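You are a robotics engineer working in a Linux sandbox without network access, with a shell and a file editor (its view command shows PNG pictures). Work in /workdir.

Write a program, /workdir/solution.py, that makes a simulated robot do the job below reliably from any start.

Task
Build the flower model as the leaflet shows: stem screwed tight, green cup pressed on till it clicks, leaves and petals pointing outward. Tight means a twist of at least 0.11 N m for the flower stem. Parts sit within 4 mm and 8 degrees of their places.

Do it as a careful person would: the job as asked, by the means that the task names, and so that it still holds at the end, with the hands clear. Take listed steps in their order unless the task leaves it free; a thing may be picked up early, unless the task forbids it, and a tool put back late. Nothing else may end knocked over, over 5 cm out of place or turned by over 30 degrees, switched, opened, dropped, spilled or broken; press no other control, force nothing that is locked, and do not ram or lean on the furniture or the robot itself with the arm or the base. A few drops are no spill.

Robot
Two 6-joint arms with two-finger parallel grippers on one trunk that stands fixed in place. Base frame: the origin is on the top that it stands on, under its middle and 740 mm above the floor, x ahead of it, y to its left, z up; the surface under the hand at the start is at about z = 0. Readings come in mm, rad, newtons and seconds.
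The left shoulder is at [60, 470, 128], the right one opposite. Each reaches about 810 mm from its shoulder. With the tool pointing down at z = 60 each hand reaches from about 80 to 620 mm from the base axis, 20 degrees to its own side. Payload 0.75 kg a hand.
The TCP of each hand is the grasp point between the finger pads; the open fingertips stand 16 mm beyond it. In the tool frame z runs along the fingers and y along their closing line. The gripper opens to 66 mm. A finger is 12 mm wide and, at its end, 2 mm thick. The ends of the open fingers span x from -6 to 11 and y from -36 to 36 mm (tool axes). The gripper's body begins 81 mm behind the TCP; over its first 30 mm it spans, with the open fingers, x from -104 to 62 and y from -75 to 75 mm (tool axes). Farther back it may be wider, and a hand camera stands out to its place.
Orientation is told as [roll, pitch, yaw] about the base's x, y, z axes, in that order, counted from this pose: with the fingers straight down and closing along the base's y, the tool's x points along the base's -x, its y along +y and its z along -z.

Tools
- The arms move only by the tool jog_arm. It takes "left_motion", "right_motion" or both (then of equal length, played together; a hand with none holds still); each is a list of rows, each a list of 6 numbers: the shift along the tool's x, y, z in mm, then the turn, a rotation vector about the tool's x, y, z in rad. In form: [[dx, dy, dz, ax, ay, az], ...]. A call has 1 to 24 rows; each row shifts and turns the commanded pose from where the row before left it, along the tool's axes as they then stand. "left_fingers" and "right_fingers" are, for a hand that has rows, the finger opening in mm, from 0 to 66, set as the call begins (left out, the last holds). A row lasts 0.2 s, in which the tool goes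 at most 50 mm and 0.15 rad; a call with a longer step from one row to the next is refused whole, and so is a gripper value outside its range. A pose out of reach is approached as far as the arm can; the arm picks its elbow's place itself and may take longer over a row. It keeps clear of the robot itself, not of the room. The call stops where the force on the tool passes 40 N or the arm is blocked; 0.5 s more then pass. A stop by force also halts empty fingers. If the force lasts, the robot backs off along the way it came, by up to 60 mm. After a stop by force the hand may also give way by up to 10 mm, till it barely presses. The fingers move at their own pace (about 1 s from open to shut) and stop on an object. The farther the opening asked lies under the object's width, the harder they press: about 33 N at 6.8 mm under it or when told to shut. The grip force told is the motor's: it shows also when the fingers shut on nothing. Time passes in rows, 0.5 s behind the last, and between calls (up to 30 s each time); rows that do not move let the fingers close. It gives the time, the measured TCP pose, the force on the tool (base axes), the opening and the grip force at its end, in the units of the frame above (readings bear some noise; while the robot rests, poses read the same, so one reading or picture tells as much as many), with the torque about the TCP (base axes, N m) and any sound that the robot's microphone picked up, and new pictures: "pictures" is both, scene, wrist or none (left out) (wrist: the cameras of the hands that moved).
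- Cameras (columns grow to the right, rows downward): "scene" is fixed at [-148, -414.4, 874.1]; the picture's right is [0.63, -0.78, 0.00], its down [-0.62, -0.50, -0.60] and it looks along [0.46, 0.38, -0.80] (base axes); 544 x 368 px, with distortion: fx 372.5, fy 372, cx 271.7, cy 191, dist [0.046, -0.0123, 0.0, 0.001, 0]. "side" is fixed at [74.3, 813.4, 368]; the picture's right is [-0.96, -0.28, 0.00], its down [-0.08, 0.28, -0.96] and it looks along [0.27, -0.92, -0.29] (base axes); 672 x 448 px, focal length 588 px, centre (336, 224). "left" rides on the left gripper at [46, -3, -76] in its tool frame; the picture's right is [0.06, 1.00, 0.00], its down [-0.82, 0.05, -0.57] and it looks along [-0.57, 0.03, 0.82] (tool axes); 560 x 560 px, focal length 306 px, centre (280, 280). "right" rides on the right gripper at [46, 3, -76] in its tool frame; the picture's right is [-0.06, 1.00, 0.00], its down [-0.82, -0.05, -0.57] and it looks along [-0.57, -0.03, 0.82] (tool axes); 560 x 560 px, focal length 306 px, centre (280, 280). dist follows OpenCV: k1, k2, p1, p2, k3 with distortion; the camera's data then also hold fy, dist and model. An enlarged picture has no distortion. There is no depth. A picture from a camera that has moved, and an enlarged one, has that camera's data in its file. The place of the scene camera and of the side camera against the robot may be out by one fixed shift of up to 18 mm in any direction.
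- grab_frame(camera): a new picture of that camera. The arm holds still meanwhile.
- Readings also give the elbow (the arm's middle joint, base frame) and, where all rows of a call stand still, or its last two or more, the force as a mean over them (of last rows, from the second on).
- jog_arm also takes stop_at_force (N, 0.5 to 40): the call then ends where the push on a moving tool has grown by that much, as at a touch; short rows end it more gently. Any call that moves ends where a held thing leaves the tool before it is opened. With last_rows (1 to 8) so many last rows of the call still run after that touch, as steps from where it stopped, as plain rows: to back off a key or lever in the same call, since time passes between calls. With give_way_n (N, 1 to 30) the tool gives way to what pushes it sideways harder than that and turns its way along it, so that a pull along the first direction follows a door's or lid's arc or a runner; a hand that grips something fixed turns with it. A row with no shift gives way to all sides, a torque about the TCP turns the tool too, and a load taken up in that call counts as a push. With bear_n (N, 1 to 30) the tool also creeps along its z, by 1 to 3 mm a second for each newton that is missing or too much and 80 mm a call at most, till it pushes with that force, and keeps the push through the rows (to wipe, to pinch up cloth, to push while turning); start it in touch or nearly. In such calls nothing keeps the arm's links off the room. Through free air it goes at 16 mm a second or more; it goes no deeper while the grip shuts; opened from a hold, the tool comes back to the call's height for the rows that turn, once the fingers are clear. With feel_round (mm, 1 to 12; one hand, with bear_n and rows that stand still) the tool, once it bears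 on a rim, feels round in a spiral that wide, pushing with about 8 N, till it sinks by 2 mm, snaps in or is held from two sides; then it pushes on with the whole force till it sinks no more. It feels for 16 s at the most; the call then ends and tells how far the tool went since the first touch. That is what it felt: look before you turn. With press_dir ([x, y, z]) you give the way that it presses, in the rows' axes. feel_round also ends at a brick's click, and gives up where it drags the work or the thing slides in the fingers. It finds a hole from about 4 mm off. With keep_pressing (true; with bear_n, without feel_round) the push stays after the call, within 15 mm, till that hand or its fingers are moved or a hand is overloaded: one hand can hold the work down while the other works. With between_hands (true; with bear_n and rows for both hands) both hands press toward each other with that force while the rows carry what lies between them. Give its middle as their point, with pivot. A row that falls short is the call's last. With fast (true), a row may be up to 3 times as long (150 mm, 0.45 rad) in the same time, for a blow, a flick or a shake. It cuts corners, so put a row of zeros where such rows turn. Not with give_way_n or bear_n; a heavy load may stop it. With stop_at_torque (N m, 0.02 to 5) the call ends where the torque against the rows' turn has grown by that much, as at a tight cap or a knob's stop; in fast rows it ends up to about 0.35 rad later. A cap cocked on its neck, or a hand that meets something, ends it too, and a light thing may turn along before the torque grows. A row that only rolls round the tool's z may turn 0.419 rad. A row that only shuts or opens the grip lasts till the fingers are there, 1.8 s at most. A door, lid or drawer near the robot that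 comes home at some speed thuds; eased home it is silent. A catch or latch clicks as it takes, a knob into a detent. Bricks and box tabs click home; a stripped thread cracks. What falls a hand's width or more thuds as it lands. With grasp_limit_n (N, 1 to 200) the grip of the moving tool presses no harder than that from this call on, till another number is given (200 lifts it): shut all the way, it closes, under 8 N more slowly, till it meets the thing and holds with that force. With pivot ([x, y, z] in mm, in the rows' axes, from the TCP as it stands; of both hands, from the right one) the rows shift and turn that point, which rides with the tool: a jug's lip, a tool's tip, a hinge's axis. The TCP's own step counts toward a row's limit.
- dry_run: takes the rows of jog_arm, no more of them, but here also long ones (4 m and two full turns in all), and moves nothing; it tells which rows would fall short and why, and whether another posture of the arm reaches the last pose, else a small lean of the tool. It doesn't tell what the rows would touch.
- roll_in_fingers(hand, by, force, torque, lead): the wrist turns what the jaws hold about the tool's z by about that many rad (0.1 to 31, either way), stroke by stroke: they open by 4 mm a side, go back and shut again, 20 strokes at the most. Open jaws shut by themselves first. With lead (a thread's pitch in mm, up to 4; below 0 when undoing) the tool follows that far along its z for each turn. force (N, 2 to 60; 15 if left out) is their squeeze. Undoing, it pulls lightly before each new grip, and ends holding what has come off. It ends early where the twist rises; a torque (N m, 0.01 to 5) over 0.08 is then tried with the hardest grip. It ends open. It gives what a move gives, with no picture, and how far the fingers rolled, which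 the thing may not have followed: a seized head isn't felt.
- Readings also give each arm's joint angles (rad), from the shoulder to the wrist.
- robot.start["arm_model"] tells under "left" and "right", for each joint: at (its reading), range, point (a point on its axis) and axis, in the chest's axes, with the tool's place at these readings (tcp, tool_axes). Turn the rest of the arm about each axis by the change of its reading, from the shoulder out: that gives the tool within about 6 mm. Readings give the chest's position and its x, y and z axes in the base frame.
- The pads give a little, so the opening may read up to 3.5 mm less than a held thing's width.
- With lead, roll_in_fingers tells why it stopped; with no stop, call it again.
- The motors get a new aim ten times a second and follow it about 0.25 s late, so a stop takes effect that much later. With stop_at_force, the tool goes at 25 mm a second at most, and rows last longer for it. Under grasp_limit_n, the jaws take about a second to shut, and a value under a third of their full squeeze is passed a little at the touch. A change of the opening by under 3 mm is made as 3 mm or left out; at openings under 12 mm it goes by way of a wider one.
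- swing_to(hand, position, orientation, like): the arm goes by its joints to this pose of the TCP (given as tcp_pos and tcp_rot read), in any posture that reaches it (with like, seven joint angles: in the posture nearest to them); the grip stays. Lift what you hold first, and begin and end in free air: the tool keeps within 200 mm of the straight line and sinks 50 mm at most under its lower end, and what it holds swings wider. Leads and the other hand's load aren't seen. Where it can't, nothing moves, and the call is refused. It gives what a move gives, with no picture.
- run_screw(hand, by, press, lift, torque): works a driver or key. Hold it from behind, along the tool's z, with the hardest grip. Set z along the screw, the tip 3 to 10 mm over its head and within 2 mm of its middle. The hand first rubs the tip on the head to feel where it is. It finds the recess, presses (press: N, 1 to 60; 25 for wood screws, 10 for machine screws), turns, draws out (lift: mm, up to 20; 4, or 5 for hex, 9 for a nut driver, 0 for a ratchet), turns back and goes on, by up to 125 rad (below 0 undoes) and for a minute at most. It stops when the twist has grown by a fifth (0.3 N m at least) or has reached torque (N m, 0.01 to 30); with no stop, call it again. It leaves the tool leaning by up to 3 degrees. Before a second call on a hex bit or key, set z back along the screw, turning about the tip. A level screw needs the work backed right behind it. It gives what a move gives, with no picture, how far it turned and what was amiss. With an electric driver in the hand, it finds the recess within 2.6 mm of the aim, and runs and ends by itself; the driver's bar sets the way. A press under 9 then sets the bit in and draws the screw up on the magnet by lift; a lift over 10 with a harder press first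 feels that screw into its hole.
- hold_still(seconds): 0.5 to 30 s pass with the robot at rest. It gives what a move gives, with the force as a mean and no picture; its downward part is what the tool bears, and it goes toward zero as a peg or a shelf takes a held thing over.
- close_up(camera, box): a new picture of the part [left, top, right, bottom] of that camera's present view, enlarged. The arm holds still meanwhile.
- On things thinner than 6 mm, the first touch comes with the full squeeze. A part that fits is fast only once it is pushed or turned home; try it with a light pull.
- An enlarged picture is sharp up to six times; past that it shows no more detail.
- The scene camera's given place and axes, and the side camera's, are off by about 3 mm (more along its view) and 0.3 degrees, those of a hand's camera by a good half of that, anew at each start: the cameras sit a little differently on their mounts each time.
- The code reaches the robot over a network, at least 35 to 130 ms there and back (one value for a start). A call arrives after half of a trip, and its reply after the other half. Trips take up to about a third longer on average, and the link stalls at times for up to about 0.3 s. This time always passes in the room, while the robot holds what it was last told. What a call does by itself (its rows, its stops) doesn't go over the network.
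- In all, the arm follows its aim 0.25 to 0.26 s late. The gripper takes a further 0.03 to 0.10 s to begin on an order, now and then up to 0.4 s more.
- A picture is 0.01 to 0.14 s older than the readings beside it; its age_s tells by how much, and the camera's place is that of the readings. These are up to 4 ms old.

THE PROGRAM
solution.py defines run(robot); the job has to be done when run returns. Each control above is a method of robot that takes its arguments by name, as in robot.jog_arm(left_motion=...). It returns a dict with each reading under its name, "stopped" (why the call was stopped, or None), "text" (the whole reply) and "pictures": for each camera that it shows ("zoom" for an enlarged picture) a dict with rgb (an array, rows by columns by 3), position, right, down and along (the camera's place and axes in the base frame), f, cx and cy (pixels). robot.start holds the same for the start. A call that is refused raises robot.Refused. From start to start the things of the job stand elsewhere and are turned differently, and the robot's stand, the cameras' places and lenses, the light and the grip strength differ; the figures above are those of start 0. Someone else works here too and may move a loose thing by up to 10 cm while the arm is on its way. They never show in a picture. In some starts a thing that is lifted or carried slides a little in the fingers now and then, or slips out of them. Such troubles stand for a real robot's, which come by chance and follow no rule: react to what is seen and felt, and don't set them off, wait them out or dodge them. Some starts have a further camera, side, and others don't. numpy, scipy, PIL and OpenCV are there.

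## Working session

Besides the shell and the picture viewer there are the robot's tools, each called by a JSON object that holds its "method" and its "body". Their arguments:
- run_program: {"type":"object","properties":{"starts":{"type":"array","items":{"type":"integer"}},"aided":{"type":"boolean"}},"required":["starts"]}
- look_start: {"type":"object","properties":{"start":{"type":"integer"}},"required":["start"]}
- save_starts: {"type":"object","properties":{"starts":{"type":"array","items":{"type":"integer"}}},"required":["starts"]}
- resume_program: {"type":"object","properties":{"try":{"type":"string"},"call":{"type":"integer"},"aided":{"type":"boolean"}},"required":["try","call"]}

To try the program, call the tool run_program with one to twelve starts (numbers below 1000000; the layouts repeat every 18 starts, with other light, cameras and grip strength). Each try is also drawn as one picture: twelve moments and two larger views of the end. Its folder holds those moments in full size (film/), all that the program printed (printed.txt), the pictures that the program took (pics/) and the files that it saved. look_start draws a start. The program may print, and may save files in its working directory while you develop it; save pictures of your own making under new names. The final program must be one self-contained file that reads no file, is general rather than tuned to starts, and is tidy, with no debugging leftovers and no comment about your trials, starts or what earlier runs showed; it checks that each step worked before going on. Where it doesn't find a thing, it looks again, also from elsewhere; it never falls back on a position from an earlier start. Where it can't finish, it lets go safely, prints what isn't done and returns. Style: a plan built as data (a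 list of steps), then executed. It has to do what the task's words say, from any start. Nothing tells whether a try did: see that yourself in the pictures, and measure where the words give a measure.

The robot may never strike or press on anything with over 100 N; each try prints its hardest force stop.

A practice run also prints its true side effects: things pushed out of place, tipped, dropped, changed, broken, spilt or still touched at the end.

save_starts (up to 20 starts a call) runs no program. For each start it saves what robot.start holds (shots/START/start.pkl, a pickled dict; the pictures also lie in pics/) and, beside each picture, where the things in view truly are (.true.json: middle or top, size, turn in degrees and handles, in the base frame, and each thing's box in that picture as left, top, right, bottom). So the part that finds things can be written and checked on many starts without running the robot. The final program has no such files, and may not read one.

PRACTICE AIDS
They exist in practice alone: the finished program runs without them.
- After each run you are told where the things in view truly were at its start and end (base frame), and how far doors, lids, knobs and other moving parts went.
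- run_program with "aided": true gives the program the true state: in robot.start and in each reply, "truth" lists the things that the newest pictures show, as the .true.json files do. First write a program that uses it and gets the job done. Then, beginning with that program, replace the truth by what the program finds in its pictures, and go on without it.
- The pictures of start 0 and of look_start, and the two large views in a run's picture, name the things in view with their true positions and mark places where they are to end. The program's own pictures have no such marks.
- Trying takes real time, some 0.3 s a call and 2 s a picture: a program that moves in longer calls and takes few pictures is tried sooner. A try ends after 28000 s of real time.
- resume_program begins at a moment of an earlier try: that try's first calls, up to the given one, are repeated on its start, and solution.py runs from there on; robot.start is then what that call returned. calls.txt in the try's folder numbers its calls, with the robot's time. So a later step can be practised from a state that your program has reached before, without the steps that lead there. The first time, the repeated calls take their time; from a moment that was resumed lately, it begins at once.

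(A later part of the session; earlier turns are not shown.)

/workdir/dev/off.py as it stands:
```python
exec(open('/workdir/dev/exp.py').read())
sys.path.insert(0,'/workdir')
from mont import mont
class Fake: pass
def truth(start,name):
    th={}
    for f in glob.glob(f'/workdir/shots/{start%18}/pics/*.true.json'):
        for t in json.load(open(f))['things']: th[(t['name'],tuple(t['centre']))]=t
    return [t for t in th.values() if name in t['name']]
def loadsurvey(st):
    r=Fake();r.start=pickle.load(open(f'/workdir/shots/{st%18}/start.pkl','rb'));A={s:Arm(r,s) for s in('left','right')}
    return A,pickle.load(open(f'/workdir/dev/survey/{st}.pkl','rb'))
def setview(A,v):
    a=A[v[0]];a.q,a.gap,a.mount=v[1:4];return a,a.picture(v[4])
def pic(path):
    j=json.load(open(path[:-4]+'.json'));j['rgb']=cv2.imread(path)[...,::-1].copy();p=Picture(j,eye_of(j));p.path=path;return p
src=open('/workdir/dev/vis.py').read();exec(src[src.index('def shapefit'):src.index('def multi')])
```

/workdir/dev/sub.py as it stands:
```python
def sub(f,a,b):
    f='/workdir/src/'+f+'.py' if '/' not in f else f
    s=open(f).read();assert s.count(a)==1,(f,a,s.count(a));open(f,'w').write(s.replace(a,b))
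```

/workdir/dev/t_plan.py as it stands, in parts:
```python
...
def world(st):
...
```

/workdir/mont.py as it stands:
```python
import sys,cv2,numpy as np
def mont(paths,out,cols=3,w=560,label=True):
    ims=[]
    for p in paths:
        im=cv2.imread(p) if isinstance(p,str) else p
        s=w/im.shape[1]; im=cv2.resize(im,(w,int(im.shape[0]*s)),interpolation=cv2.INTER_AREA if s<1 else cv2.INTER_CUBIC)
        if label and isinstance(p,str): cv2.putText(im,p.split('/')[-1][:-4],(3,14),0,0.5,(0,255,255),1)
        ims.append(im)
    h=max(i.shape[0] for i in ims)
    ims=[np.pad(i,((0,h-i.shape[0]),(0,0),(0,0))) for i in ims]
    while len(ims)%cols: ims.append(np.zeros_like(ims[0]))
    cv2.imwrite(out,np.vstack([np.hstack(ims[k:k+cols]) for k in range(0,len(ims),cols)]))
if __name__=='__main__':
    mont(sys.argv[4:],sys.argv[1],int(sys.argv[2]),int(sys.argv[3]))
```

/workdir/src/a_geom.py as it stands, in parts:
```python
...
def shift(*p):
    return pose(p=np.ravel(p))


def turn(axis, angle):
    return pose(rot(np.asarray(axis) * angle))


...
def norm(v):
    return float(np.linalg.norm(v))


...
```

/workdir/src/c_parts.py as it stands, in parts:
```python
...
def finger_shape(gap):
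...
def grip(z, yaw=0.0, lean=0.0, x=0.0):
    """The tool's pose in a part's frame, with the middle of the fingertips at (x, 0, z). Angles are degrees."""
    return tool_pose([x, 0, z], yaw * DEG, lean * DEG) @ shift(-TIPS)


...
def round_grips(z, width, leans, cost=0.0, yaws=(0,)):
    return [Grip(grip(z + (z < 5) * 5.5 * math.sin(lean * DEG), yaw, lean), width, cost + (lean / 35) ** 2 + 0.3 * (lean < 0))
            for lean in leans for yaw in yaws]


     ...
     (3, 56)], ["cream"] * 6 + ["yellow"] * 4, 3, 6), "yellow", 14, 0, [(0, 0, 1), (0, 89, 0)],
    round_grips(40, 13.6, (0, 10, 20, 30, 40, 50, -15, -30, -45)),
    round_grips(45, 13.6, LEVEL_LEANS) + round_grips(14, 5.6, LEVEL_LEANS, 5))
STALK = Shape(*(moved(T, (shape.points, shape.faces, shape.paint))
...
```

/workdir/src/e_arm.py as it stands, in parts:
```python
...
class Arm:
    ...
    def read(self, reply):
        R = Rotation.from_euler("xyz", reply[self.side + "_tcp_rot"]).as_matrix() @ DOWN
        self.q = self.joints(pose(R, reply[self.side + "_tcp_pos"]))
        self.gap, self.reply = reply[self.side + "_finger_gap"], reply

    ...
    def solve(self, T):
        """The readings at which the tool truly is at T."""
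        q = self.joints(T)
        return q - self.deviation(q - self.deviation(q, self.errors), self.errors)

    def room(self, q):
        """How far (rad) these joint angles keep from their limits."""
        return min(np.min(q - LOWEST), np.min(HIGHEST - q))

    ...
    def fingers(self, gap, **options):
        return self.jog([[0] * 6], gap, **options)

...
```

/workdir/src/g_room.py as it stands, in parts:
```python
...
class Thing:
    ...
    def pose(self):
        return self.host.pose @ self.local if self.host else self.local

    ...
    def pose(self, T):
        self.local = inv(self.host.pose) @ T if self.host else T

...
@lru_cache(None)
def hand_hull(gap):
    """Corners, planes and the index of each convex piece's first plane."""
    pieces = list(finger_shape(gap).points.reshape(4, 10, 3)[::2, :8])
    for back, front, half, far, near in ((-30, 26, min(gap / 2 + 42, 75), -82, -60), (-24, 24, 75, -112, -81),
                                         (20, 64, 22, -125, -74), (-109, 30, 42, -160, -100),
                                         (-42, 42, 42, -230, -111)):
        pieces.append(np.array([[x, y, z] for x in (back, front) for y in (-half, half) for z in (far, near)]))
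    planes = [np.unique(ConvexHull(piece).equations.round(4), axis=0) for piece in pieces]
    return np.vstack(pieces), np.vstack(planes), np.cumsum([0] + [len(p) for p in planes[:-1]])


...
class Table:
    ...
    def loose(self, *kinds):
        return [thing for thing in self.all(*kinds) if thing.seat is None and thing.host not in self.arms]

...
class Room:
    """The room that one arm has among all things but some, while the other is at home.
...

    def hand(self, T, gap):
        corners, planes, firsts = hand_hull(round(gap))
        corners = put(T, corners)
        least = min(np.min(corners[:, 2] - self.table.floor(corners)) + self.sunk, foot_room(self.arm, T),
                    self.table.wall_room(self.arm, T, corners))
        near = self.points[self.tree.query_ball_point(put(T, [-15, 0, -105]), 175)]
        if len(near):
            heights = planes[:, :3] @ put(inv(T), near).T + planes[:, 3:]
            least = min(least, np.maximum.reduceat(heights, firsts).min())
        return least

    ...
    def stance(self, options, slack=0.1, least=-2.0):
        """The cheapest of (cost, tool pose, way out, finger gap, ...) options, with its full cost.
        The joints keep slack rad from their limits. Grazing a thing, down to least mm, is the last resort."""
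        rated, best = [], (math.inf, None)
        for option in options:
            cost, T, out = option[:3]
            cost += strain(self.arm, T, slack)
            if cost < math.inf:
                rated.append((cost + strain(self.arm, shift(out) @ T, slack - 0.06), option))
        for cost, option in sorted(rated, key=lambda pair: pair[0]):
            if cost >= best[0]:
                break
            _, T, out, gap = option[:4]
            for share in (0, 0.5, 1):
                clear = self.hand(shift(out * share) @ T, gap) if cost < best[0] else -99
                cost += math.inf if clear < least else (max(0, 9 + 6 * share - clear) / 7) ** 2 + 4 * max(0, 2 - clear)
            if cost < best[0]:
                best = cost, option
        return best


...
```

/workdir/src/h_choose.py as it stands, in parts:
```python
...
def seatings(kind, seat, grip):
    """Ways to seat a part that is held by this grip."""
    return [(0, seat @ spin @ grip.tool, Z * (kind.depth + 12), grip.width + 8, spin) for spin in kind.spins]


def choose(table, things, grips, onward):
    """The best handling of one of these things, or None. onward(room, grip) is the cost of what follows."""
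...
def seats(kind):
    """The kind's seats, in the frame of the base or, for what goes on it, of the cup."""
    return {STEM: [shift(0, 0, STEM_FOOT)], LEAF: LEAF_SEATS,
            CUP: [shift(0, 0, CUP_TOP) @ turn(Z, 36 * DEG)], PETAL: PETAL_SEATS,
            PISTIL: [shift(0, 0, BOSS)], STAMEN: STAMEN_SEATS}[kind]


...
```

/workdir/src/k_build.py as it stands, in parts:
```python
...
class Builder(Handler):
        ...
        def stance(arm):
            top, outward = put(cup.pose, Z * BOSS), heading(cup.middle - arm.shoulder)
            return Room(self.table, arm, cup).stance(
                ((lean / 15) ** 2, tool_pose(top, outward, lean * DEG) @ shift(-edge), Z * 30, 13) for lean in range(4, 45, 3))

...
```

View /workdir/runs/064_start31/film.png

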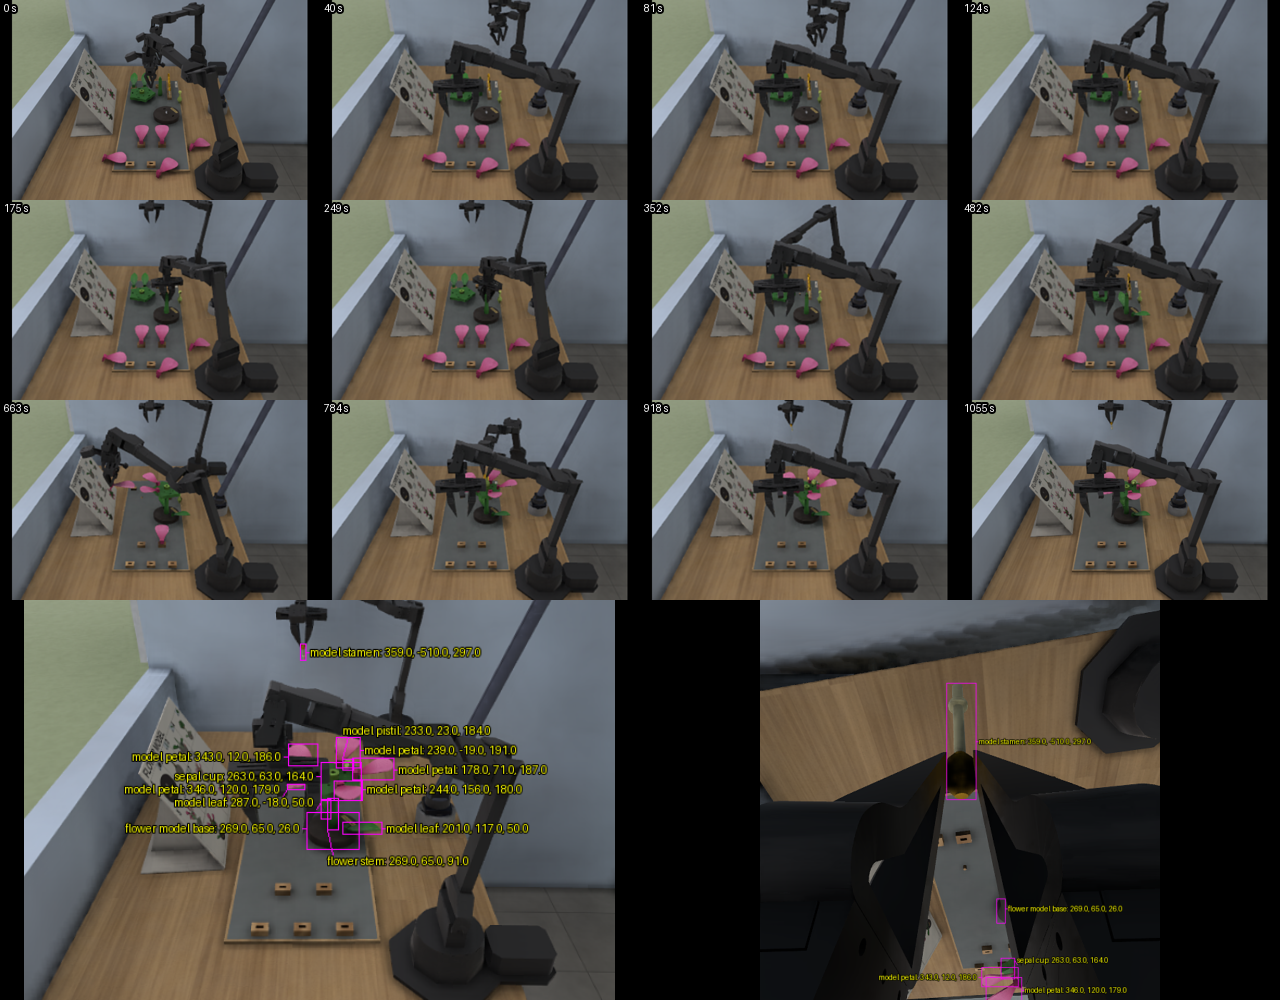

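```bash
cd /workdir && rm -f v/*; ls runs/064_start31/o06* | head -20; python3 mont.py v/a.png 4 400 runs/064_start31/o0592_stamen.jpg runs/064_start31/o0595_cup.jpg runs/064_start31/o0597_stamen.jpg runs/064_start31/o0600_stamen.jpg runs/064_start31/o0617_stamen.jpg runs/064_start31/o0618_cup.jpg runs/064_start31/o0633_stamen.jpg runs/064_start31/o0663_stamen.jpg; awk '$1>=592 && $1<=617' runs/064_start31/calls.log | cut -c1-150
```

```text
runs/064_start31/o0600_stamen.jpg
runs/064_start31/o0617_stamen.jpg
runs/064_start31/o0618_cup.jpg
runs/064_start31/o0633_stamen.jpg
runs/064_start31/o0634_cup.jpg
runs/064_start31/o0649_stamen.jpg
runs/064_start31/o0650_cup.jpg
runs/064_start31/o0663_stamen.jpg
runs/064_start31/o0664_cup.jpg
592 t=None close_up {'camera': 'right', 'box': [172, 89, 390, 307]} 
593 t=780.3 jog_arm {'right_motion': 24} pos [370.5, -26.8, 323.2] F [-6.8, -9.3, -7.3] M [0.15, -0.07, -0.02] gap 11.9 32.7 | 
594 t=783.8 jog_arm {'right_motion': 14} pos [275.5, 89.9, 259.2] F [6.2, 18.9, 6.7] M [-0.16, 0.1, 0.02] gap 11.9 33.3 | 
595 t=None close_up {'camera': 'right', 'box': [0, 0, 560, 560]} 
596 t=784.8 jog_arm {'right_motion': 1} pos [275.0, 87.8, 258.4] F [6.2, 15.9, 5.4] M [0.0, -0.01, 0.0] gap 11.9 32.9 | 
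597 t=None close_up {'camera': 'right', 'box': [180, 95, 381, 296]} 
598 t=790.6 jog_arm {'right_motion': 24} pos [275.6, -16.7, 408.1] F [0.1, -1.1, 0.3] M [0.21, -0.01, 0.01] gap 11.9 33.0 | 
599 t=792.6 jog_arm {'right_motion': 7} pos [235.8, -15.2, 303.8] F [0.9, 1.2, 3.2] M [0.21, -0.01, 0.04] gap 11.9 32.8 | 
600 t=None close_up {'camera': 'right', 'box': [180, 95, 381, 296]} 
601 t=798.4 jog_arm {'right_motion': 24} pos [302.7, 53.5, 299.5] F [-6.7, -13.7, -9.0] M [0.15, -0.05, 0.0] gap 11.9 32.3 | 
602 t=800.6 jog_arm {'right_motion': 8} pos [273.0, 91.8, 256.8] F [7.4, 18.5, 6.0] M [-0.16, 0.08, -0.01] gap 11.9 33.5 | 
603 t=801.5 jog_arm {'right_motion': 2} pos [276.7, 88.2, 254.8] F [7.9, 18.6, 7.1] M [-0.15, -0.01, -0.03] gap 11.9 33.6 | 
604 t=802.5 jog_arm {'right_motion': 2} pos [273.4, 90.3, 252.4] F [6.6, 17.1, 6.2] M [-0.17, 0.08, -0.01] gap 11.9 33.3 | 
605 t=803.4 jog_arm {'right_motion': 2} pos [274.6, 89.8, 248.7] F [6.6, 15.1, 5.8] M [-0.16, 0.11, -0.03] gap 11.9 32.6 | 
606 t=804.6 jog_arm {'right_motion': 3} pos [275.9, 88.9, 243.3] F [6.9, 18.8, 5.5] M [-0.14, 0.11, 0.04] gap 11.9 32.8 | 
607 t=805.5 jog_arm {'right_motion': 2} pos [273.3, 89.0, 240.9] F [7.0, 17.8, 7.4] M [-0.16, 0.0, -0.04] gap 11.9 32.8 | 
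608 t=806.5 jog_arm {'right_motion': 2} pos [271.9, 86.9, 240.9] F [6.1, 16.5, 7.8] M [-0.06, 0.13, -0.01] gap 11.9 32.5 | 
609 t=807.5 jog_arm {'right_motion': 2} pos [271.9, 86.9, 240.7] F [-3.9, -12.1, -0.6] M [-0.23, 0.15, 0.02] gap 11.9 33.3 | 
610 t=808.6 jog_arm {'right_motion': 2} pos [273.3, 89.5, 239.6] F [3.4, 8.0, 13.4] M [-0.28, 0.09, -0.01] gap 11.9 33.2 | 
611 t=809.4 jog_arm {'right_motion': 1} pos [272.4, 86.6, 239.9] F [5.9, 13.7, 7.9] M [0.05, -0.04, -0.02] gap 11.9 32.8 | 
612 t=810.3 jog_arm {'right_motion': 2} pos [272.7, 86.6, 239.8] F [-1.0, -3.5, 8.9] M [-0.23, 0.23, 0.05] gap 11.9 33.2 | 
613 t=811.3 jog_arm {'right_motion': 2} pos [272.6, 87.5, 239.9] F [-4.0, -12.9, 3.5] M [-0.26, 0.17, 0.01] gap 11.9 32.6 | 
614 t=812.0 jog_arm {'right_motion': 1} pos [272.6, 87.5, 239.8] F [4.5, 10.8, 11.2] M [-0.28, 0.02, -0.06] gap 11.9 33.4 | 
615 t=812.8 jog_arm {'right_motion': 1} pos [272.7, 87.3, 239.9] F [-0.2, -1.1, -4.0] M [0.17, -0.15, 0.03] gap 11.9 32.9 | 
616 t=814.4 jog_arm {'right_motion': 5} pos [272.2, 86.4, 256.8] F [-5.6, -15.2, -7.9] M [0.18, -0.04, 0.0] gap 11.9 32.9 | 
617 t=None close_up {'camera': 'right', 'box': [179, 95, 381, 297]} 
```

View /workdir/v/a.png

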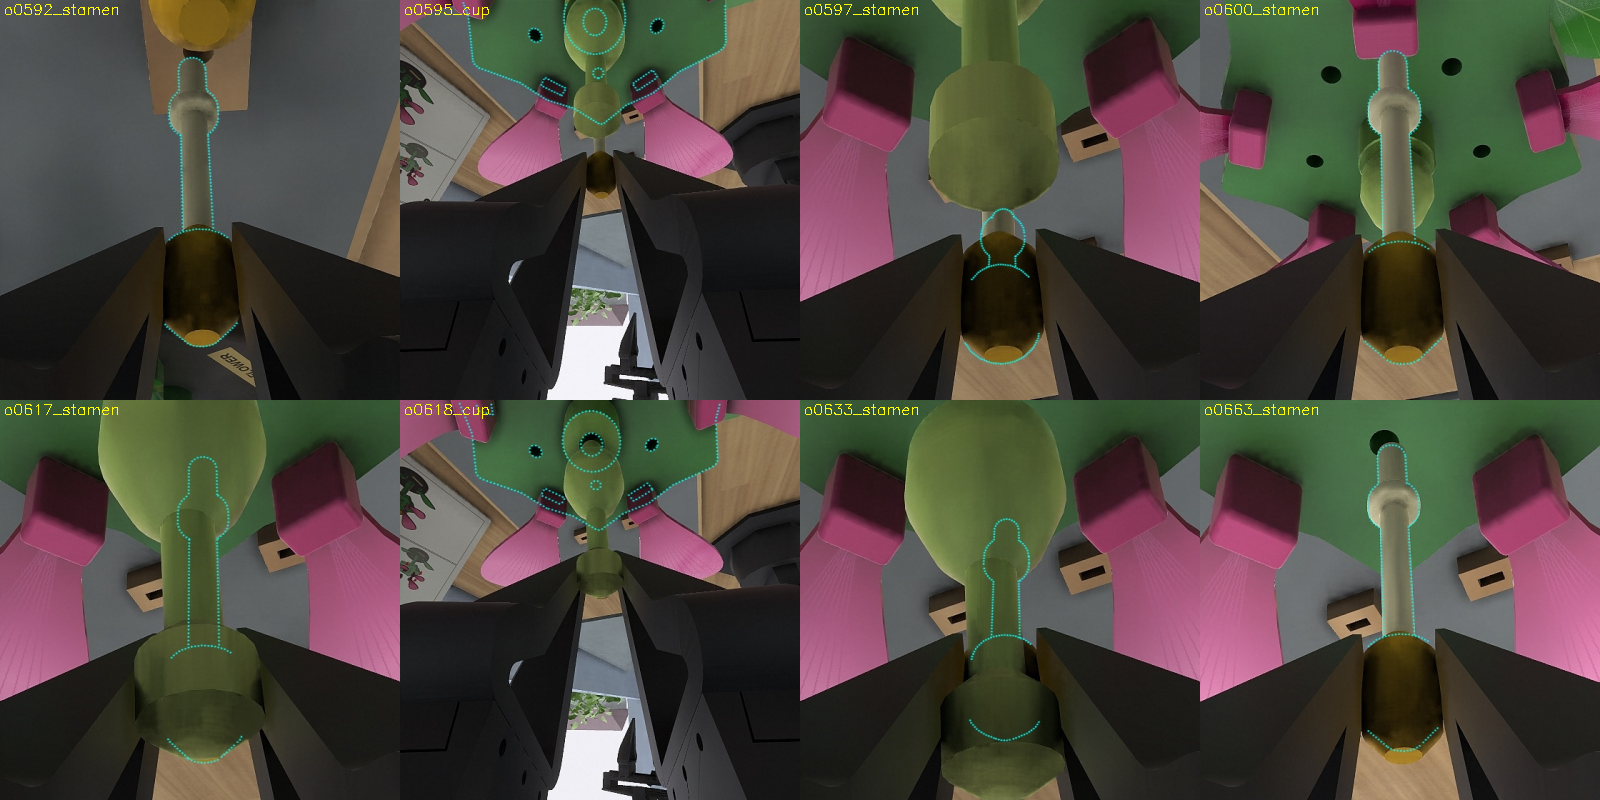

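```bash
cd /workdir && cat dev/t_plan.py; grep -h "TAKE stamen" runs/06[24]*/trace.txt | awk '{print $6,$8}' | tr '\n' ';'
```

```text
exec(open('/workdir/dev/off.py').read())
MID={'petal':[40,0,13],'leaf':[44,0,20.5],'stamen':[0,0,21],'pistil':[0,0,25],'stem':[0,0,58.5],'cup':[-7,0,-11],'base':[0,0,-6]}
def world(st):
    r=Fake();r.start=pickle.load(open(f'/workdir/shots/{st%18}/start.pkl','rb'));arms=[Arm(r,s) for s in('left','right')]
    for a,s in zip(arms,(1,-1)): a.q=a.solve(tool_pose([359,s*496,330],-s*85*DEG))
    tb=Table(arms)
    for k in(BASE,CUP,STEM,LEAF,PETAL,PISTIL,STAMEN):
        for t in truth(st,k.name):
            T=shift(t['centre'])@turn(Z,(t['yaw']-90*(k is BASE)+90*(k is CUP))*DEG)@turn(Y,t['tilt']*DEG)@shift(-np.array(MID[k.name]))
            tb.things.append(Thing(k,T))
    s=tb.one(STEM).pose[:3,3];tb.things+=[Thing(TRAY,shift(s[0]+40,s[1]+200,8)),Thing(BOARD,shift(s[0]+225,0,0))]
    return tb
def build(tb,verbose=False):
    base=tb.one(BASE);out=[]
    for kind in(STEM,LEAF,CUP,PETAL,PISTIL,STAMEN):
        host=base if kind in(STEM,LEAF,CUP) else tb.one(CUP);s=kind.name+':'
        far=np.mean([t.middle for t in tb.loose(kind)],0);sh=min(tb.arms,key=lambda a:norm(a.shoulder-far)).shoulder
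        for seat in sorted(seats(kind),key=lambda S:-norm((host.pose@S)[:3,3]-sh)):
            S=host.pose@seat;h=choose(tb,tb.loose(kind),kind.grips,lambda room,g:room.stance(seatings(kind,S,g))[0])
            if h is None:
                th=tb.loose(kind)[0];t0=time.time();pl=lay_bys(tb,th,S);t1=time.time()
                h=choose(tb,[th],kind.all_grips,lambda room,g:room.stance(layings(kind,pl,g))[0]) if pl else None
                s+=f' R[{len(pl)},{h and round(h.cost)},{t1-t0:.0f}+{time.time()-t1:.0f}s]'
            else: th=h.thing;s+=' %.0f'%h.cost
            th.local=seat;th.host=host;th.seat=seat
        out.append(s)
    return '  '.join(out)
if __name__=='__main__':
  for st in map(int,sys.argv[1:]):
    tb=world(st);t0=time.time();p=tb.one(BASE).pose[:3,3]
    print(st,[round(norm((p-a.shoulder)[:2])) for a in tb.arms],build(tb),'%.0fs'%(time.time()-t0))
1.4 15;0.8 30;1.9 41;1.6 41;0.8 31;1.8 30;2.7 30;0.9 24;0.3 20;0.1 11;1.7 33;2.0 41;1.9 41;0.3 20;0.3 20;0.6 21;0.8 31;1.7 39;1.4 40;0.9 34;0.4 20;1.6 31;1.1 28;0.1 10;0.1 10;1.4 40;1.9 41;1.9 41;0.8 20;0.3 20;2.1 31;3.1 30;0.5 20;0.4 20;0.1 10;0.8 21;1.0 20;0.3 11;0.3 10;0.9 30;2.7 27;2.9 30;2.2 51;1.1 30;0.6 20;0.3 20;1.5 31;2.1 21;1.3 30;0.4 21;0.3 11;2.2 30;3.4 41;1.7 40;0.4 21;0.3 20;
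```

```bash
cd /workdir && cat > /tmp/e.py <<'E'
exec(open('dev/sub.py').read())
sub('g_room','''def hand_hull(gap):
    """Corners, planes and the index of each convex piece's first plane."""
    pieces = list(finger_shape(gap).points.reshape(4, 10, 3)[::2, :8])
''','''def hand_hull(gap, solid=False):
    """Corners, planes and the index of each convex piece's first plane. solid: with the room between the fingers."""
    pieces = list(finger_shape(gap).points.reshape(4, 10, 3)[::2, :8].reshape(1 if solid else 2, -1, 3))
''')
sub('g_room','''    def hand(self, T, gap):
        corners, planes, firsts = hand_hull(round(gap))
''','''    def hand(self, T, gap, solid=False):
        corners, planes, firsts = hand_hull(round(gap), solid)
''')
sub('g_room','self.hand(shift(out * share) @ T, gap) if','self.hand(shift(out * share) @ T, gap, True) if')
E
python3 /tmp/e.py; cat > dev/t_stamen.py <<'E'
exec(open('/workdir/dev/t_plan.py').read().split("if __name__")[0])
for st in map(int,sys.argv[1:]):
    tb=world(st);base=tb.one(BASE);arm=tb.arms[1]
    for kind in(STEM,LEAF,CUP,PETAL,PISTIL):
        for th,seat in zip(tb.all(kind),seats(kind)): th.host=base if kind in(STEM,LEAF,CUP) else tb.one(CUP);th.local=seat;th.seat=0
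    cup=tb.one(CUP);s=''
    for seat in sorted(seats(STAMEN),key=lambda S:-norm((cup.pose@S)[:3,3]-arm.shoulder))[:3]:
        S=cup.pose@seat;room=Room(tb,arm);r=[]
        for g in STAMEN.grips:
            c,o=room.stance(seatings(STAMEN,S,g))
            if o: r.append((round(c+g.cost,1),round(math.acos(-o[1][2,2])/DEG),round(room.hand(o[1],o[3],True)),round(room.hand(o[1],12))))
        s+=f' | {min(r) if r else None}'
        th=tb.loose(STAMEN)[0];th.host=cup;th.local=seat;th.seat=0
    print(st,[round(norm((base.pose[:3,3]-a.shoulder)[:2])) for a in tb.arms],s)
E
cd /tmp/w && python3 /workdir/dev/t_stamen.py $(seq 0 17)
```

```text
0 [556, 537]  | (np.float64(17.3), 20, -1, 5) | (np.float64(2.2), 40, 11, 14) | (np.float64(1.1), 30, 11, 13)
1 [442, 651]  | None | None | (np.float64(2.3), 50, 10, 10)
2 [432, 618]  | None | (np.float64(20.0), 50, 0, 2) | (np.float64(1.7), 40, 11, 14)
3 [572, 490]  | (np.float64(1.1), 10, 6, 6) | (np.float64(0.9), 10, 6, 6) | (np.float64(0.2), 10, 10, 10)
4 [541, 536]  | (np.float64(4.7), 50, 5, 8) | (np.float64(2.7), 45, 11, 13) | (np.float64(0.6), 20, 10, 12)
5 [510, 556]  | None | (np.float64(1.8), 40, 11, 14) | (np.float64(2.0), 40, 12, 15)
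6 [485, 511]  | (np.float64(14.2), 45, 2, 4) | (np.float64(1.3), 30, 7, 7) | (np.float64(1.0), 30, 11, 13)
7 [535, 495]  | (np.float64(1.7), 10, 6, 6) | (np.float64(1.5), 10, 6, 6) | (np.float64(0.1), 10, 10, 10)
8 [534, 558]  | (np.float64(4.6), 50, 5, 8) | (np.float64(4.3), 45, 7, 8) | (np.float64(0.9), 30, 14, 14)
9 [425, 627]  | None | (np.float64(21.7), 50, 0, 2) | (np.float64(1.7), 40, 11, 14)
10 [547, 572]  | (np.float64(21.0), 45, 1, 3) | (np.float64(3.5), 50, 10, 11) | (np.float64(1.4), 30, 11, 13)
11 [504, 516]  | (np.float64(5.6), 50, 7, 8) | (np.float64(1.8), 40, 11, 14) | (np.float64(0.7), 20, 10, 12)
12 [478, 506]  | (np.float64(2.8), 50, 10, 10) | (np.float64(4.3), 30, 3, 4) | (np.float64(0.2), 10, 10, 10)
13 [454, 576]  | None | (np.float64(2.3), 50, 8, 8) | (np.float64(2.3), 40, 12, 13)
14 [548, 560]  | (np.float64(20.2), 50, 0, 2) | (np.float64(2.9), 50, 10, 11) | (np.float64(1.1), 30, 11, 13)
15 [567, 538]  | (np.float64(20.2), 45, 1, 3) | (np.float64(2.4), 50, 10, 10) | (np.float64(0.9), 30, 11, 13)
16 [467, 552]  | None | (np.float64(2.0), 40, 11, 13) | (np.float64(2.0), 40, 11, 14)
17 [479, 545]  | (np.float64(4.0), 50, 5, 8) | (np.float64(3.5), 50, 10, 10) | (np.float64(0.8), 20, 10, 12)
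```

```bash
cd /workdir && cat > dev/t_stamen2.py <<'E'
exec(open('/workdir/dev/t_plan.py').read().split("if __name__")[0])
tb=world(13);base=tb.one(BASE);arm=tb.arms[1]
for kind in(STEM,LEAF,CUP,PETAL,PISTIL):
    for th,seat in zip(tb.all(kind),seats(kind)): th.host=base if kind in(STEM,LEAF,CUP) else tb.one(CUP);th.local=seat;th.seat=0
cup=tb.one(CUP);S=cup.pose@seats(STAMEN)[0];room=Room(tb,arm)
for z in(40,45):
  print('z',z)
  for lean in(-45,-30,-15,0,10,20,30,40,50,58,65):
    g=grip(z,0,lean);r=[]
    for yaw in range(0,181,15):
        T=S@turn(Z,yaw*DEG)@g
        r.append('%3.0f'%min(room.hand(shift(0,0,h)@T,gap) for gap in(12,21.6) for h in(0,7,14,26)))
    print('%4d'%lean,' '.join(r))
E
cd /tmp/w && python3 /workdir/dev/t_stamen2.py; python3 /workdir/dev/t_plan.py $(seq 0 17) | sed 's/stem.*pistil/pistil/'
```

```text
z 40
 -45  17  16  14  12  11   9   5   1  -5  -8 -10  -7   1
 -30  16  15  14  11   9   5   1  -4  -8  -9  -9  -6   2
 -15  16  15  14  10   6   0  -3  -5  -8  -8  -5  -1   2
   0  14  13  10   4  -2  -5  -4  -5  -6  -1   3   6   8
  10   8   6   2  -3  -6  -6  -4  -4   0   6  10  14  15
  20   5  -1  -5  -8  -8  -6  -3  -0   6  10  15  17  17
  30   2  -5  -8  -9  -8  -5  -1   4   8  11  14  17  15
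  40   2  -6 -10  -9  -8  -2   2   6  10  11  14  15  16
  50   1  -7 -10  -9  -7   0   5   9   8   9  10  15  16
  58   1  -7 -10  -8  -4   2   6   3  -2  -1   1  11  17
  65   1  -7  -8  -7  -7 -10   1  -2 -10 -10  -5   8  10
z 45
 -45  20  19  16  12  10   9   5   0  -6  -8  -9  -7   1
 -30  18  18  14  12   9   5   1  -3  -7  -8  -8  -6   2
 -15  18  17  14  12   6   0  -1  -3  -7  -7  -5   0   4
   0  15  14  10   5  -1  -3  -2  -3  -4   1   5   8   9
  10   9   8   4  -1  -4  -3  -2  -2   1   7  11  14  16
  20   5   1  -2  -6  -7  -4  -1  -0   6  12  16  18  19
  30   2  -3  -8  -8  -7  -3  -0   4   9  12  16  18  19
  40   2  -6  -9  -9  -7  -2   3   7  10  13  17  19  19
  50   2  -7  -9  -8  -6   1   5   8  11  13  13  19  20
  58   1  -7  -9  -8  -4   2   7   4   1   2   4  14  19
  65   1  -7  -8  -7  -3  -5   2  -1  -8  -7  -3   9  14
0 [556, 537] pistil: 2  stamen: 2 2 1 0 0 8s
1 [442, 651] pistil: 2  stamen: 0 1 1 2 1 4s
2 [432, 618] pistil: 2  stamen: 1 1 2 1 1 5s
3 [572, 490] pistil: 3  stamen: 1 1 0 0 1 4s
4 [541, 536] pistil: 1  stamen: 4 3 1 0 0 2s
5 [510, 556] pistil: 1  stamen: 2 2 2 0 0 2s
6 [485, 511] pistil: 1  stamen: 11 1 1 0 0 3s
7 [535, 495] pistil: R[40,12,2+0s]  stamen: 2 2 0 0 1 4s
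8 [534, 558] pistil: 1  stamen: 2 2 1 1 0 3s
9 [425, 627] pistil: 2  stamen: 0 1 2 2 1 3s
10 [547, 572] pistil: R[40,13,1+0s]  stamen: 2 3 2 1 0 5s
11 [504, 516] pistil: 1  stamen: 6 2 1 0 0 2s
12 [478, 506] pistil: 3  stamen: 3 4 0 0 1 3s
13 [454, 576] pistil: 2  stamen: 4 2 2 0 1 6s
14 [548, 560] pistil: 1  stamen: 2 3 1 1 0 5s
15 [567, 538] pistil: 2  stamen: 2 3 1 0 0 3s
16 [467, 552] pistil: 1  stamen: 3 2 2 0 0 4s
17 [479, 545] pistil: 1  stamen: 3 3 1 1 0 4s
```

```bash
cd /workdir && cat > dev/t_stamen3.py <<'E'
exec(open('/workdir/dev/t_plan.py').read().split("if __name__")[0])
for st in map(int,sys.argv[1:]):
    tb=world(st);base=tb.one(BASE);arm=tb.arms[1]
    for kind in(STEM,LEAF,CUP,PETAL,PISTIL):
        for th,seat in zip(tb.all(kind),seats(kind)): th.host=base if kind in(STEM,LEAF,CUP) else tb.one(CUP);th.local=seat;th.seat=0
    cup=tb.one(CUP);s=''
    for seat in sorted(seats(STAMEN),key=lambda S:-norm((cup.pose@S)[:3,3]-arm.shoulder)):
        S=cup.pose@seat;h=choose(tb,tb.loose(STAMEN),STAMEN.grips,lambda room,g:room.stance(seatings(STAMEN,S,g))[0])
        if not h: s+=' | None';th=tb.loose(STAMEN)[0]
        else:
            room=Room(tb,h.arm);c,o=room.stance(seatings(STAMEN,S,h.grip));th=h.thing
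            s+=' | %s %4.1f l%2.0f z%.0f cl%2.0f/%2.0f r%.2f'%(h.arm.side[0],h.cost,math.acos(-o[1][2,2])/DEG,put(h.grip.tool,TIPS)[2],Room(tb,h.arm,th).hand(h.tool,h.opening,True),room.hand(o[1],o[3],True),min(h.arm.room(h.arm.solve(T)) for T in(h.tool,o[1])))
        th.host=cup;th.local=seat;th.seat=0
    print('%2d'%st,s[:130])
E
cat > /tmp/e.py <<'E'
exec(open('dev/sub.py').read())
sub('c_parts','''    round_grips(40, 13.6, (0, 10, 20, 30, 40, 50, -15, -30, -45)),
''','''    round_grips(40, 13.6, (0, 10, 20, 30, 40, 50, -15, -30, -45)) + round_grips(45, 13.6, (5, 15, 45, 52, 58, -40, -52), 1),
''')
E
python3 /tmp/e.py; cd /tmp/w && python3 /workdir/dev/t_stamen3.py $(seq 0 17)
```

```text
 0  | l  2.2 l40 z40 cl17/14 r0.13 | r  2.3 l40 z40 cl17/11 r0.38 | r  1.2 l30 z40 cl25/11 r0.36 | r  0.4 l20 z40 cl18/13 r0.61 | r  
 1  | l  0.3 l20 z40 cl24/15 r0.55 | l  0.6 l20 z40 cl30/14 r0.26 | l  0.9 l30 z40 cl29/14 r0.24 | r  2.2 l40 z40 cl17/11 r0.37 | r  
 2  | l  1.1 l30 z40 cl10/14 r0.47 | l  1.2 l30 z40 cl26/17 r0.41 | r  1.9 l40 z40 cl17/11 r0.49 | r  1.5 l40 z40 cl17/11 r0.51 | r  
 3  | r  1.2 l10 z40 cl13/ 6 r0.29 | r  1.0 l10 z40 cl29/ 6 r0.32 | r  0.4 l20 z40 cl13/15 r0.41 | r  0.5 l20 z40 cl21/15 r0.52 | r  
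 4  | l  3.7 l50 z40 cl 9/10 r0.33 | r  2.7 l45 z40 cl12/11 r0.44 | r  0.7 l20 z40 cl11/10 r0.39 | r  0.4 l20 z40 cl18/15 r0.50 | r  
 5  | l  2.2 l50 z40 cl18/10 r0.35 | r  1.9 l40 z40 cl17/11 r0.44 | r  2.2 l40 z40 cl17/12 r0.45 | r  0.4 l20 z40 cl12/15 r0.51 | r  
 6  | r  3.1 l15 z45 cl11/ 5 r0.24 | r  1.4 l30 z40 cl19/ 7 r0.35 | r  1.1 l30 z40 cl13/11 r0.37 | r  0.2 l10 z40 cl27/10 r0.46 | r  
 7  | r  1.7 l10 z40 cl 9/ 6 r0.25 | r  1.6 l10 z40 cl23/ 6 r0.27 | r  0.4 l20 z40 cl11/15 r0.48 | r  0.5 l20 z40 cl24/15 r0.56 | r  
 8  | l  2.5 l50 z40 cl16/15 r0.27 | l  2.4 l50 z40 cl24/ 9 r0.30 | r  1.0 l30 z40 cl19/14 r0.38 | r  0.9 l20 z40 cl11/11 r0.38 | r  
 9  | l  0.4 l20 z40 cl15/13 r0.47 | l  0.7 l30 z40 cl23/17 r0.47 | r  1.9 l40 z40 cl17/11 r0.47 | r  1.5 l40 z40 cl17/11 r0.41 | r  
10  | l  2.2 l45 z40 cl17/16 r0.31 | l  2.6 l50 z40 cl24/16 r0.19 | r  1.5 l30 z40 cl25/11 r0.32 | r  0.9 l30 z40 cl10/13 r0.45 | r  
11  | l  5.1 l52 z45 cl11/20 r0.15 | r  2.0 l40 z40 cl13/11 r0.42 | r  0.8 l20 z40 cl11/10 r0.41 | r  0.2 l10 z40 cl27/10 r0.46 | r  
12  | r  2.4 l15 z45 cl10/ 4 r0.31 | r  2.4 l15 z45 cl13/ 4 r0.31 | r  0.5 l20 z40 cl18/15 r0.58 | r  0.6 l20 z40 cl22/15 r0.41 | r  
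13  | l  3.2 l40 z45 cl10/17 r0.37 | r  2.4 l45 z40 cl12/12 r0.42 | r  2.4 l45 z40 cl11/10 r0.43 | r  0.4 l20 z40 cl12/15 r0.40 | r  
14  | l  2.3 l50 z40 cl18/10 r0.33 | l  2.6 l50 z40 cl24/16 r0.19 | r  1.2 l30 z40 cl25/11 r0.35 | r  0.7 l20 z40 cl18/15 r0.36 | r  
15  | l  2.3 l50 z40 cl17/10 r0.32 | r  2.6 l45 z40 cl11/12 r0.35 | r  1.0 l30 z40 cl10/11 r0.44 | r  0.4 l20 z40 cl11/15 r0.57 | r  
16  | l  2.9 l45 z40 cl12/15 r0.18 | r  2.2 l40 z40 cl13/11 r0.47 | r  2.2 l40 z40 cl17/11 r0.48 | r  0.4 l20 z40 cl 9/13 r0.56 | r  
17  | l  3.2 l50 z40 cl15/16 r0.18 | l  3.1 l50 z40 cl15/10 r0.14 | r  0.9 l20 z40 cl11/10 r0.37 | r  0.6 l20 z40 cl 9/14 r0.39 | r  
```

```bash
cd /workdir && cat > dev/m_slide.py <<'E'
import glob,re
for d in sorted(glob.glob('/workdir/runs/0[4-9]*')):
    try: T=open(d+'/trace.txt').readlines()
    except: continue
    kind=None;k=0;lean=None;last=''
    for l in T:
        w=l.split()
        if len(w)<2: continue
        if w[1]=='TAKE': kind=w[2];k=0;lean=w[7];last='take'
        if w[1]=='bear': last='bear'
        if w[1]=='SETBACK' and 'slip' in l: print(d[-12:],l.strip())
        if w[1]=='EXAMINED' and kind:
            v=[float(x) for x in re.findall(r'\[(.*)\]',l)[0].split()]
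            if k>0 and (max(map(abs,v[:3]))>1.5 or w[-1]=='False' and kind not in('petal','leaf')): print(d[-12:],w[0],kind,'lean',lean,last,w[2],w[3],w[4],v,w[-1])
            k+=1;last='carry'
E
python3 dev/m_slide.py
```

```text
s/049_start0 694 stamen lean 46 carry 0.54 0.54 146 [-0.0, 0.1, -0.1, 0.0, -0.0, 0.0] False
s/049_start0 696 stamen lean 46 carry 0.52 0.52 149 [-0.1, 0.1, -0.1, 0.0, -0.0, 0.0] False
s/049_start0 698 stamen lean 46 carry 0.58 0.58 149 [-0.0, -0.0, -0.1, -0.1, -0.0, 0.0] False
s/049_start3 454 petal lean 15 carry 0.51 0.81 82 [-2.2, -0.0, -0.9, -0.0, -15.3, 0.1] False
s/049_start3 456 petal lean 15 carry 0.52 0.83 80 [-0.5, 0.1, -1.7, 0.4, -12.9, 0.1] False
s/049_start3 648 stamen lean 21 carry 0.4 0.4 166 [-0.1, -0.1, 0.0, -0.1, 0.2, 0.0] False
s/049_start3 686 stamen lean 21 carry 0.48 0.48 166 [0.0, -0.1, -0.0, -0.1, -0.0, 0.0] False
s/058_start1 719 stamen lean 10 carry 0.56 0.56 166 [-0.0, -0.7, 0.2, -1.0, -0.2, 0.0] False
s/058_start1 774 stamen lean 45 carry 0.56 0.56 149 [0.0, 0.0, -0.0, 0.0, -0.0, 0.0] False
s/058_start1 776 stamen lean 45 carry 0.43 0.43 150 [-0.0, 0.0, -0.0, 0.0, -0.0, 0.0] False
s/058_start1 778 stamen lean 45 carry 0.41 0.41 150 [-0.0, 0.0, -0.0, 0.0, -0.0, 0.0] False
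/058_start17 95 stem lean 15 carry 0.75 0.75 222 [-1.2, -1.8, 0.1, -1.3, 0.8, 0.0] True
/058_start17 301 leaf lean 22 carry 0.15 0.31 129 [1.0, 0.5, 1.6, -0.2, -3.2, -0.1] False
s/058_start7 263 leaf lean 21 carry 0.1 0.34 136 [3.2, -0.5, 2.3, -0.0, -5.1, 0.5] False
s/058_start7 286 leaf lean 21 bear 0.11 0.35 133 [3.2, -0.2, 1.9, -0.0, -5.1, 0.5] False
s/058_start7 307 leaf lean 21 bear 0.1 0.39 128 [3.0, -0.2, 2.2, 0.1, -4.7, 0.2] False
s/058_start7 336 leaf lean 21 bear 0.1 0.28 133 [3.0, 0.1, 1.3, -0.2, -5.7, 0.2] False
s/058_start7 769 stamen lean 20 carry 0.39 0.39 165 [-0.2, -0.2, -0.7, 0.1, -0.1, 0.0] False
s/058_start7 807 stamen lean 20 carry 0.34 0.47 161 [7.2, 3.6, 2.4, 5.9, -11.5, 0.0] False
/060_start10 231 leaf lean 21 carry 0.1 0.34 141 [2.6, -0.4, 2.4, -0.0, -4.0, 0.6] False
/060_start10 233 leaf lean 21 carry 0.08 0.34 127 [3.9, -0.3, 1.6, 0.1, -7.8, 0.2] False
/060_start10 235 leaf lean 21 carry 0.08 0.33 142 [2.7, -0.4, 2.3, -0.0, -3.8, 0.7] False
/060_start10 256 leaf lean 21 bear 0.11 0.33 131 [3.1, -0.5, 2.0, -0.0, -5.3, 0.6] False
/060_start10 289 leaf lean 22 carry 0.15 0.36 133 [3.5, 0.6, 1.9, -0.2, -5.7, -0.1] False
/060_start10 291 leaf lean 22 carry 0.11 0.29 134 [3.4, -0.1, 1.9, -0.1, -5.4, 0.5] False
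/060_start10 293 leaf lean 22 carry 0.14 0.26 133 [3.4, -0.1, 1.8, -0.1, -5.5, 0.6] False
/061_start17 598 stamen lean 30 carry 0.29 0.29 180 [-0.1, -0.1, 0.0, -0.1, 0.1, 0.0] False
/061_start17 633 stamen lean 30 carry 0.3 0.44 123 [14.3, 24.5, 13.3, 34.1, -20.4, 1.9] False
/062_start20 432 petal lean 2 carry 0.32 0.5 97 [-1.7, -0.7, 0.8, 0.2, -18.2, 0.5] False
/062_start20 434 petal lean 2 carry 0.33 0.48 96 [-2.1, -0.5, 0.4, 0.1, -16.5, 0.4] False
/062_start20 436 petal lean 2 carry 0.3 0.44 95 [-1.6, -0.2, -1.1, 0.1, -16.4, -0.2] False
/062_start20 533 petal lean 2 carry 0.26 0.4 158 [0.7, 0.7, 2.1, 0.2, 1.4, 0.1] False
/062_start20 535 petal lean 2 carry 0.21 0.4 159 [0.7, 0.9, 1.9, 0.7, 1.2, 0.4] False
/062_start20 671 stamen lean 15 carry 0.59 0.59 124 [0.0, 0.1, -0.0, 0.1, -0.1, 0.0] False
/062_start20 673 stamen lean 15 carry 0.59 0.59 124 [0.0, 0.1, -0.1, 0.1, -0.0, 0.0] False
/062_start20 675 stamen lean 15 carry 0.54 0.54 124 [0.0, 0.1, -0.0, 0.1, -0.0, 0.0] False
/062_start22 274 leaf lean 22 carry 0.2 0.34 138 [2.5, -0.1, 1.3, -0.3, -3.9, 0.6] False
/062_start22 276 leaf lean 22 carry 0.11 0.27 138 [2.5, -0.1, 1.1, -0.1, -3.9, 0.5] False
/062_start22 278 leaf lean 22 carry 0.12 0.29 141 [4.0, -0.1, -3.5, -0.3, -7.8, 0.7] False
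/062_start22 592 stamen lean 30 carry 0.28 0.28 181 [-0.0, -0.2, -0.1, -0.0, -0.0, -0.0] False
/062_start22 626 stamen lean 30 carry 0.26 0.4 135 [7.1, 26.2, 9.6, 33.4, -9.4, -0.1] False
/062_start23 671 pistil lean 30 carry 0.79 0.9 243 [-1.7, -0.9, 0.9, -1.0, 1.9, -0.0] True
/062_start23 703 stamen lean 33 carry 0.16 0.29 143 [14.5, 23.2, 11.1, 31.6, -19.0, -0.6] False
/062_start27 399 petal lean 2 carry 0.32 0.44 80 [2.5, -0.1, -2.6, 0.1, -31.5, -0.3] False
/062_start27 401 petal lean 2 carry 0.3 0.43 82 [1.5, -0.0, -2.5, 0.1, -28.3, -0.1] False
/062_start27 403 petal lean 2 carry 0.3 0.44 96 [-2.3, -0.5, 0.5, 0.1, -19.3, 0.3] False
/064_start24 95 stem lean 1 carry 0.72 0.88 205 [-2.2, -3.5, -0.1, -2.8, 1.7, 0.0] True
/064_start24 567 stamen lean 20 carry 0.46 0.46 170 [0.2, -0.3, 0.0, -0.2, -0.2, -0.0] False
/064_start26 293 leaf lean 22 carry 0.14 0.36 134 [1.4, 0.5, 1.7, -0.3, -2.3, -0.0] False
/064_start26 295 leaf lean 22 carry 0.12 0.29 132 [2.7, 0.5, -0.1, -0.2, -4.7, 0.1] False
/064_start26 297 leaf lean 22 carry 0.14 0.33 131 [2.6, 0.6, 0.5, -0.2, -3.9, -0.0] False
/064_start26 318 leaf lean 22 bear 0.16 0.35 132 [2.4, -0.2, 1.4, -0.0, -4.0, 0.4] False
/064_start29 95 stem lean 1 carry 0.93 0.93 199 [-1.6, -1.5, 0.3, -1.2, 1.2, -0.0] True
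/064_start29 278 leaf lean 22 carry 0.09 0.32 138 [2.2, -0.4, 2.3, -0.1, -4.5, 0.8] False
/064_start29 280 leaf lean 22 carry 0.1 0.38 125 [3.5, -0.4, 2.3, 0.1, -7.6, 0.3] False
/064_start29 802 stamen lean 31 carry 0.27 0.38 135 [7.4, 27.6, 10.3, 35.2, -9.4, -1.0] False
/064_start29 837 stamen lean 30 carry 0.23 0.33 153 [15.2, 3.9, 2.0, 5.3, -20.0, -0.2] False
/064_start30 89 stem lean 2 carry 0.79 0.79 208 [-0.2, -2.3, 0.1, -1.9, 0.1, 0.1] True
/064_start30 552 stamen lean 21 carry 0.46 0.46 168 [-0.3, -0.3, 0.0, -0.2, 0.2, 0.0] False
/064_start30 586 stamen lean 20 carry 0.42 0.42 166 [-0.3, -0.2, 0.1, -0.1, 0.3, -0.0] False
/064_start31 93 stem lean 15 carry 0.79 0.92 227 [-1.7, -2.4, 0.2, -2.0, 1.3, 0.0] True
/064_start31 299 leaf lean 22 carry 0.19 0.31 141 [2.2, -0.3, 1.4, 0.2, -3.0, 0.2] False
/064_start31 301 leaf lean 22 carry 0.16 0.31 141 [2.5, -0.3, 1.3, -0.1, -3.6, 0.6] False
/064_start31 303 leaf lean 22 carry 0.18 0.28 136 [2.5, -0.4, 0.9, 0.0, -3.5, 0.5] False
/064_start31 461 petal lean 2 carry 0.31 0.44 161 [0.5, -0.6, 3.8, -0.7, 3.0, 0.1] False
/064_start31 463 petal lean 2 carry 0.31 0.42 161 [0.5, -0.5, 4.2, -0.6, 3.3, 0.0] False
/064_start31 465 petal lean 2 carry 0.32 0.42 161 [0.5, -0.6, 4.2, -0.7, 3.3, 0.1] False
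/064_start31 597 stamen lean 27 carry 0.21 0.41 138 [-0.2, 28.1, 11.0, 34.3, 0.3, 0.1] False
/064_start31 617 stamen lean 27 bear 0.0 0.14 184 [-1.6, 0.3, 1.8, -0.5, 1.4, 0.3] False
/064_start31 633 stamen lean 27 bear 0.01 0.13 164 [-1.7, 15.6, -1.1, 15.6, 1.2, 0.7] False
/064_start32 622 pistil lean 29 carry 0.23 0.43 193 [1.8, 2.8, 0.8, 21.0, -10.6, 0.2] False
/064_start32 624 pistil lean 29 carry 0.24 0.45 206 [1.6, 2.5, 0.8, 20.4, -10.1, 0.2] False
/064_start32 626 pistil lean 29 carry 0.25 0.47 207 [1.4, 2.7, 0.3, 19.8, -9.3, 0.4] False
/064_start32 647 pistil lean 29 bear 0.23 0.48 233 [-0.1, 1.0, -0.2, 10.8, -3.3, 0.2] False
/064_start32 668 pistil lean 29 bear 0.24 0.38 251 [-1.0, -1.0, 0.2, 3.6, -1.3, 0.1] False
/064_start32 684 pistil lean 29 bear 0.25 0.44 197 [1.4, 2.7, 0.7, 20.8, -10.4, 0.4] False
/064_start32 725 stamen lean 30 carry 0.27 0.27 180 [-0.2, 0.0, 0.1, -0.0, 0.1, 0.0] False
/064_start33 611 stamen lean 31 carry 0.32 0.45 151 [6.4, 23.9, 4.9, 32.0, -8.8, 0.6] False
/064_start34 94 stem lean 15 carry 0.75 0.88 226 [-1.9, -2.8, -0.0, -2.6, 1.8, 0.0] True
/064_start34 841 stamen lean 30 carry 0.28 0.42 137 [16.1, 27.0, 9.2, 32.0, -18.6, -0.8] False
```

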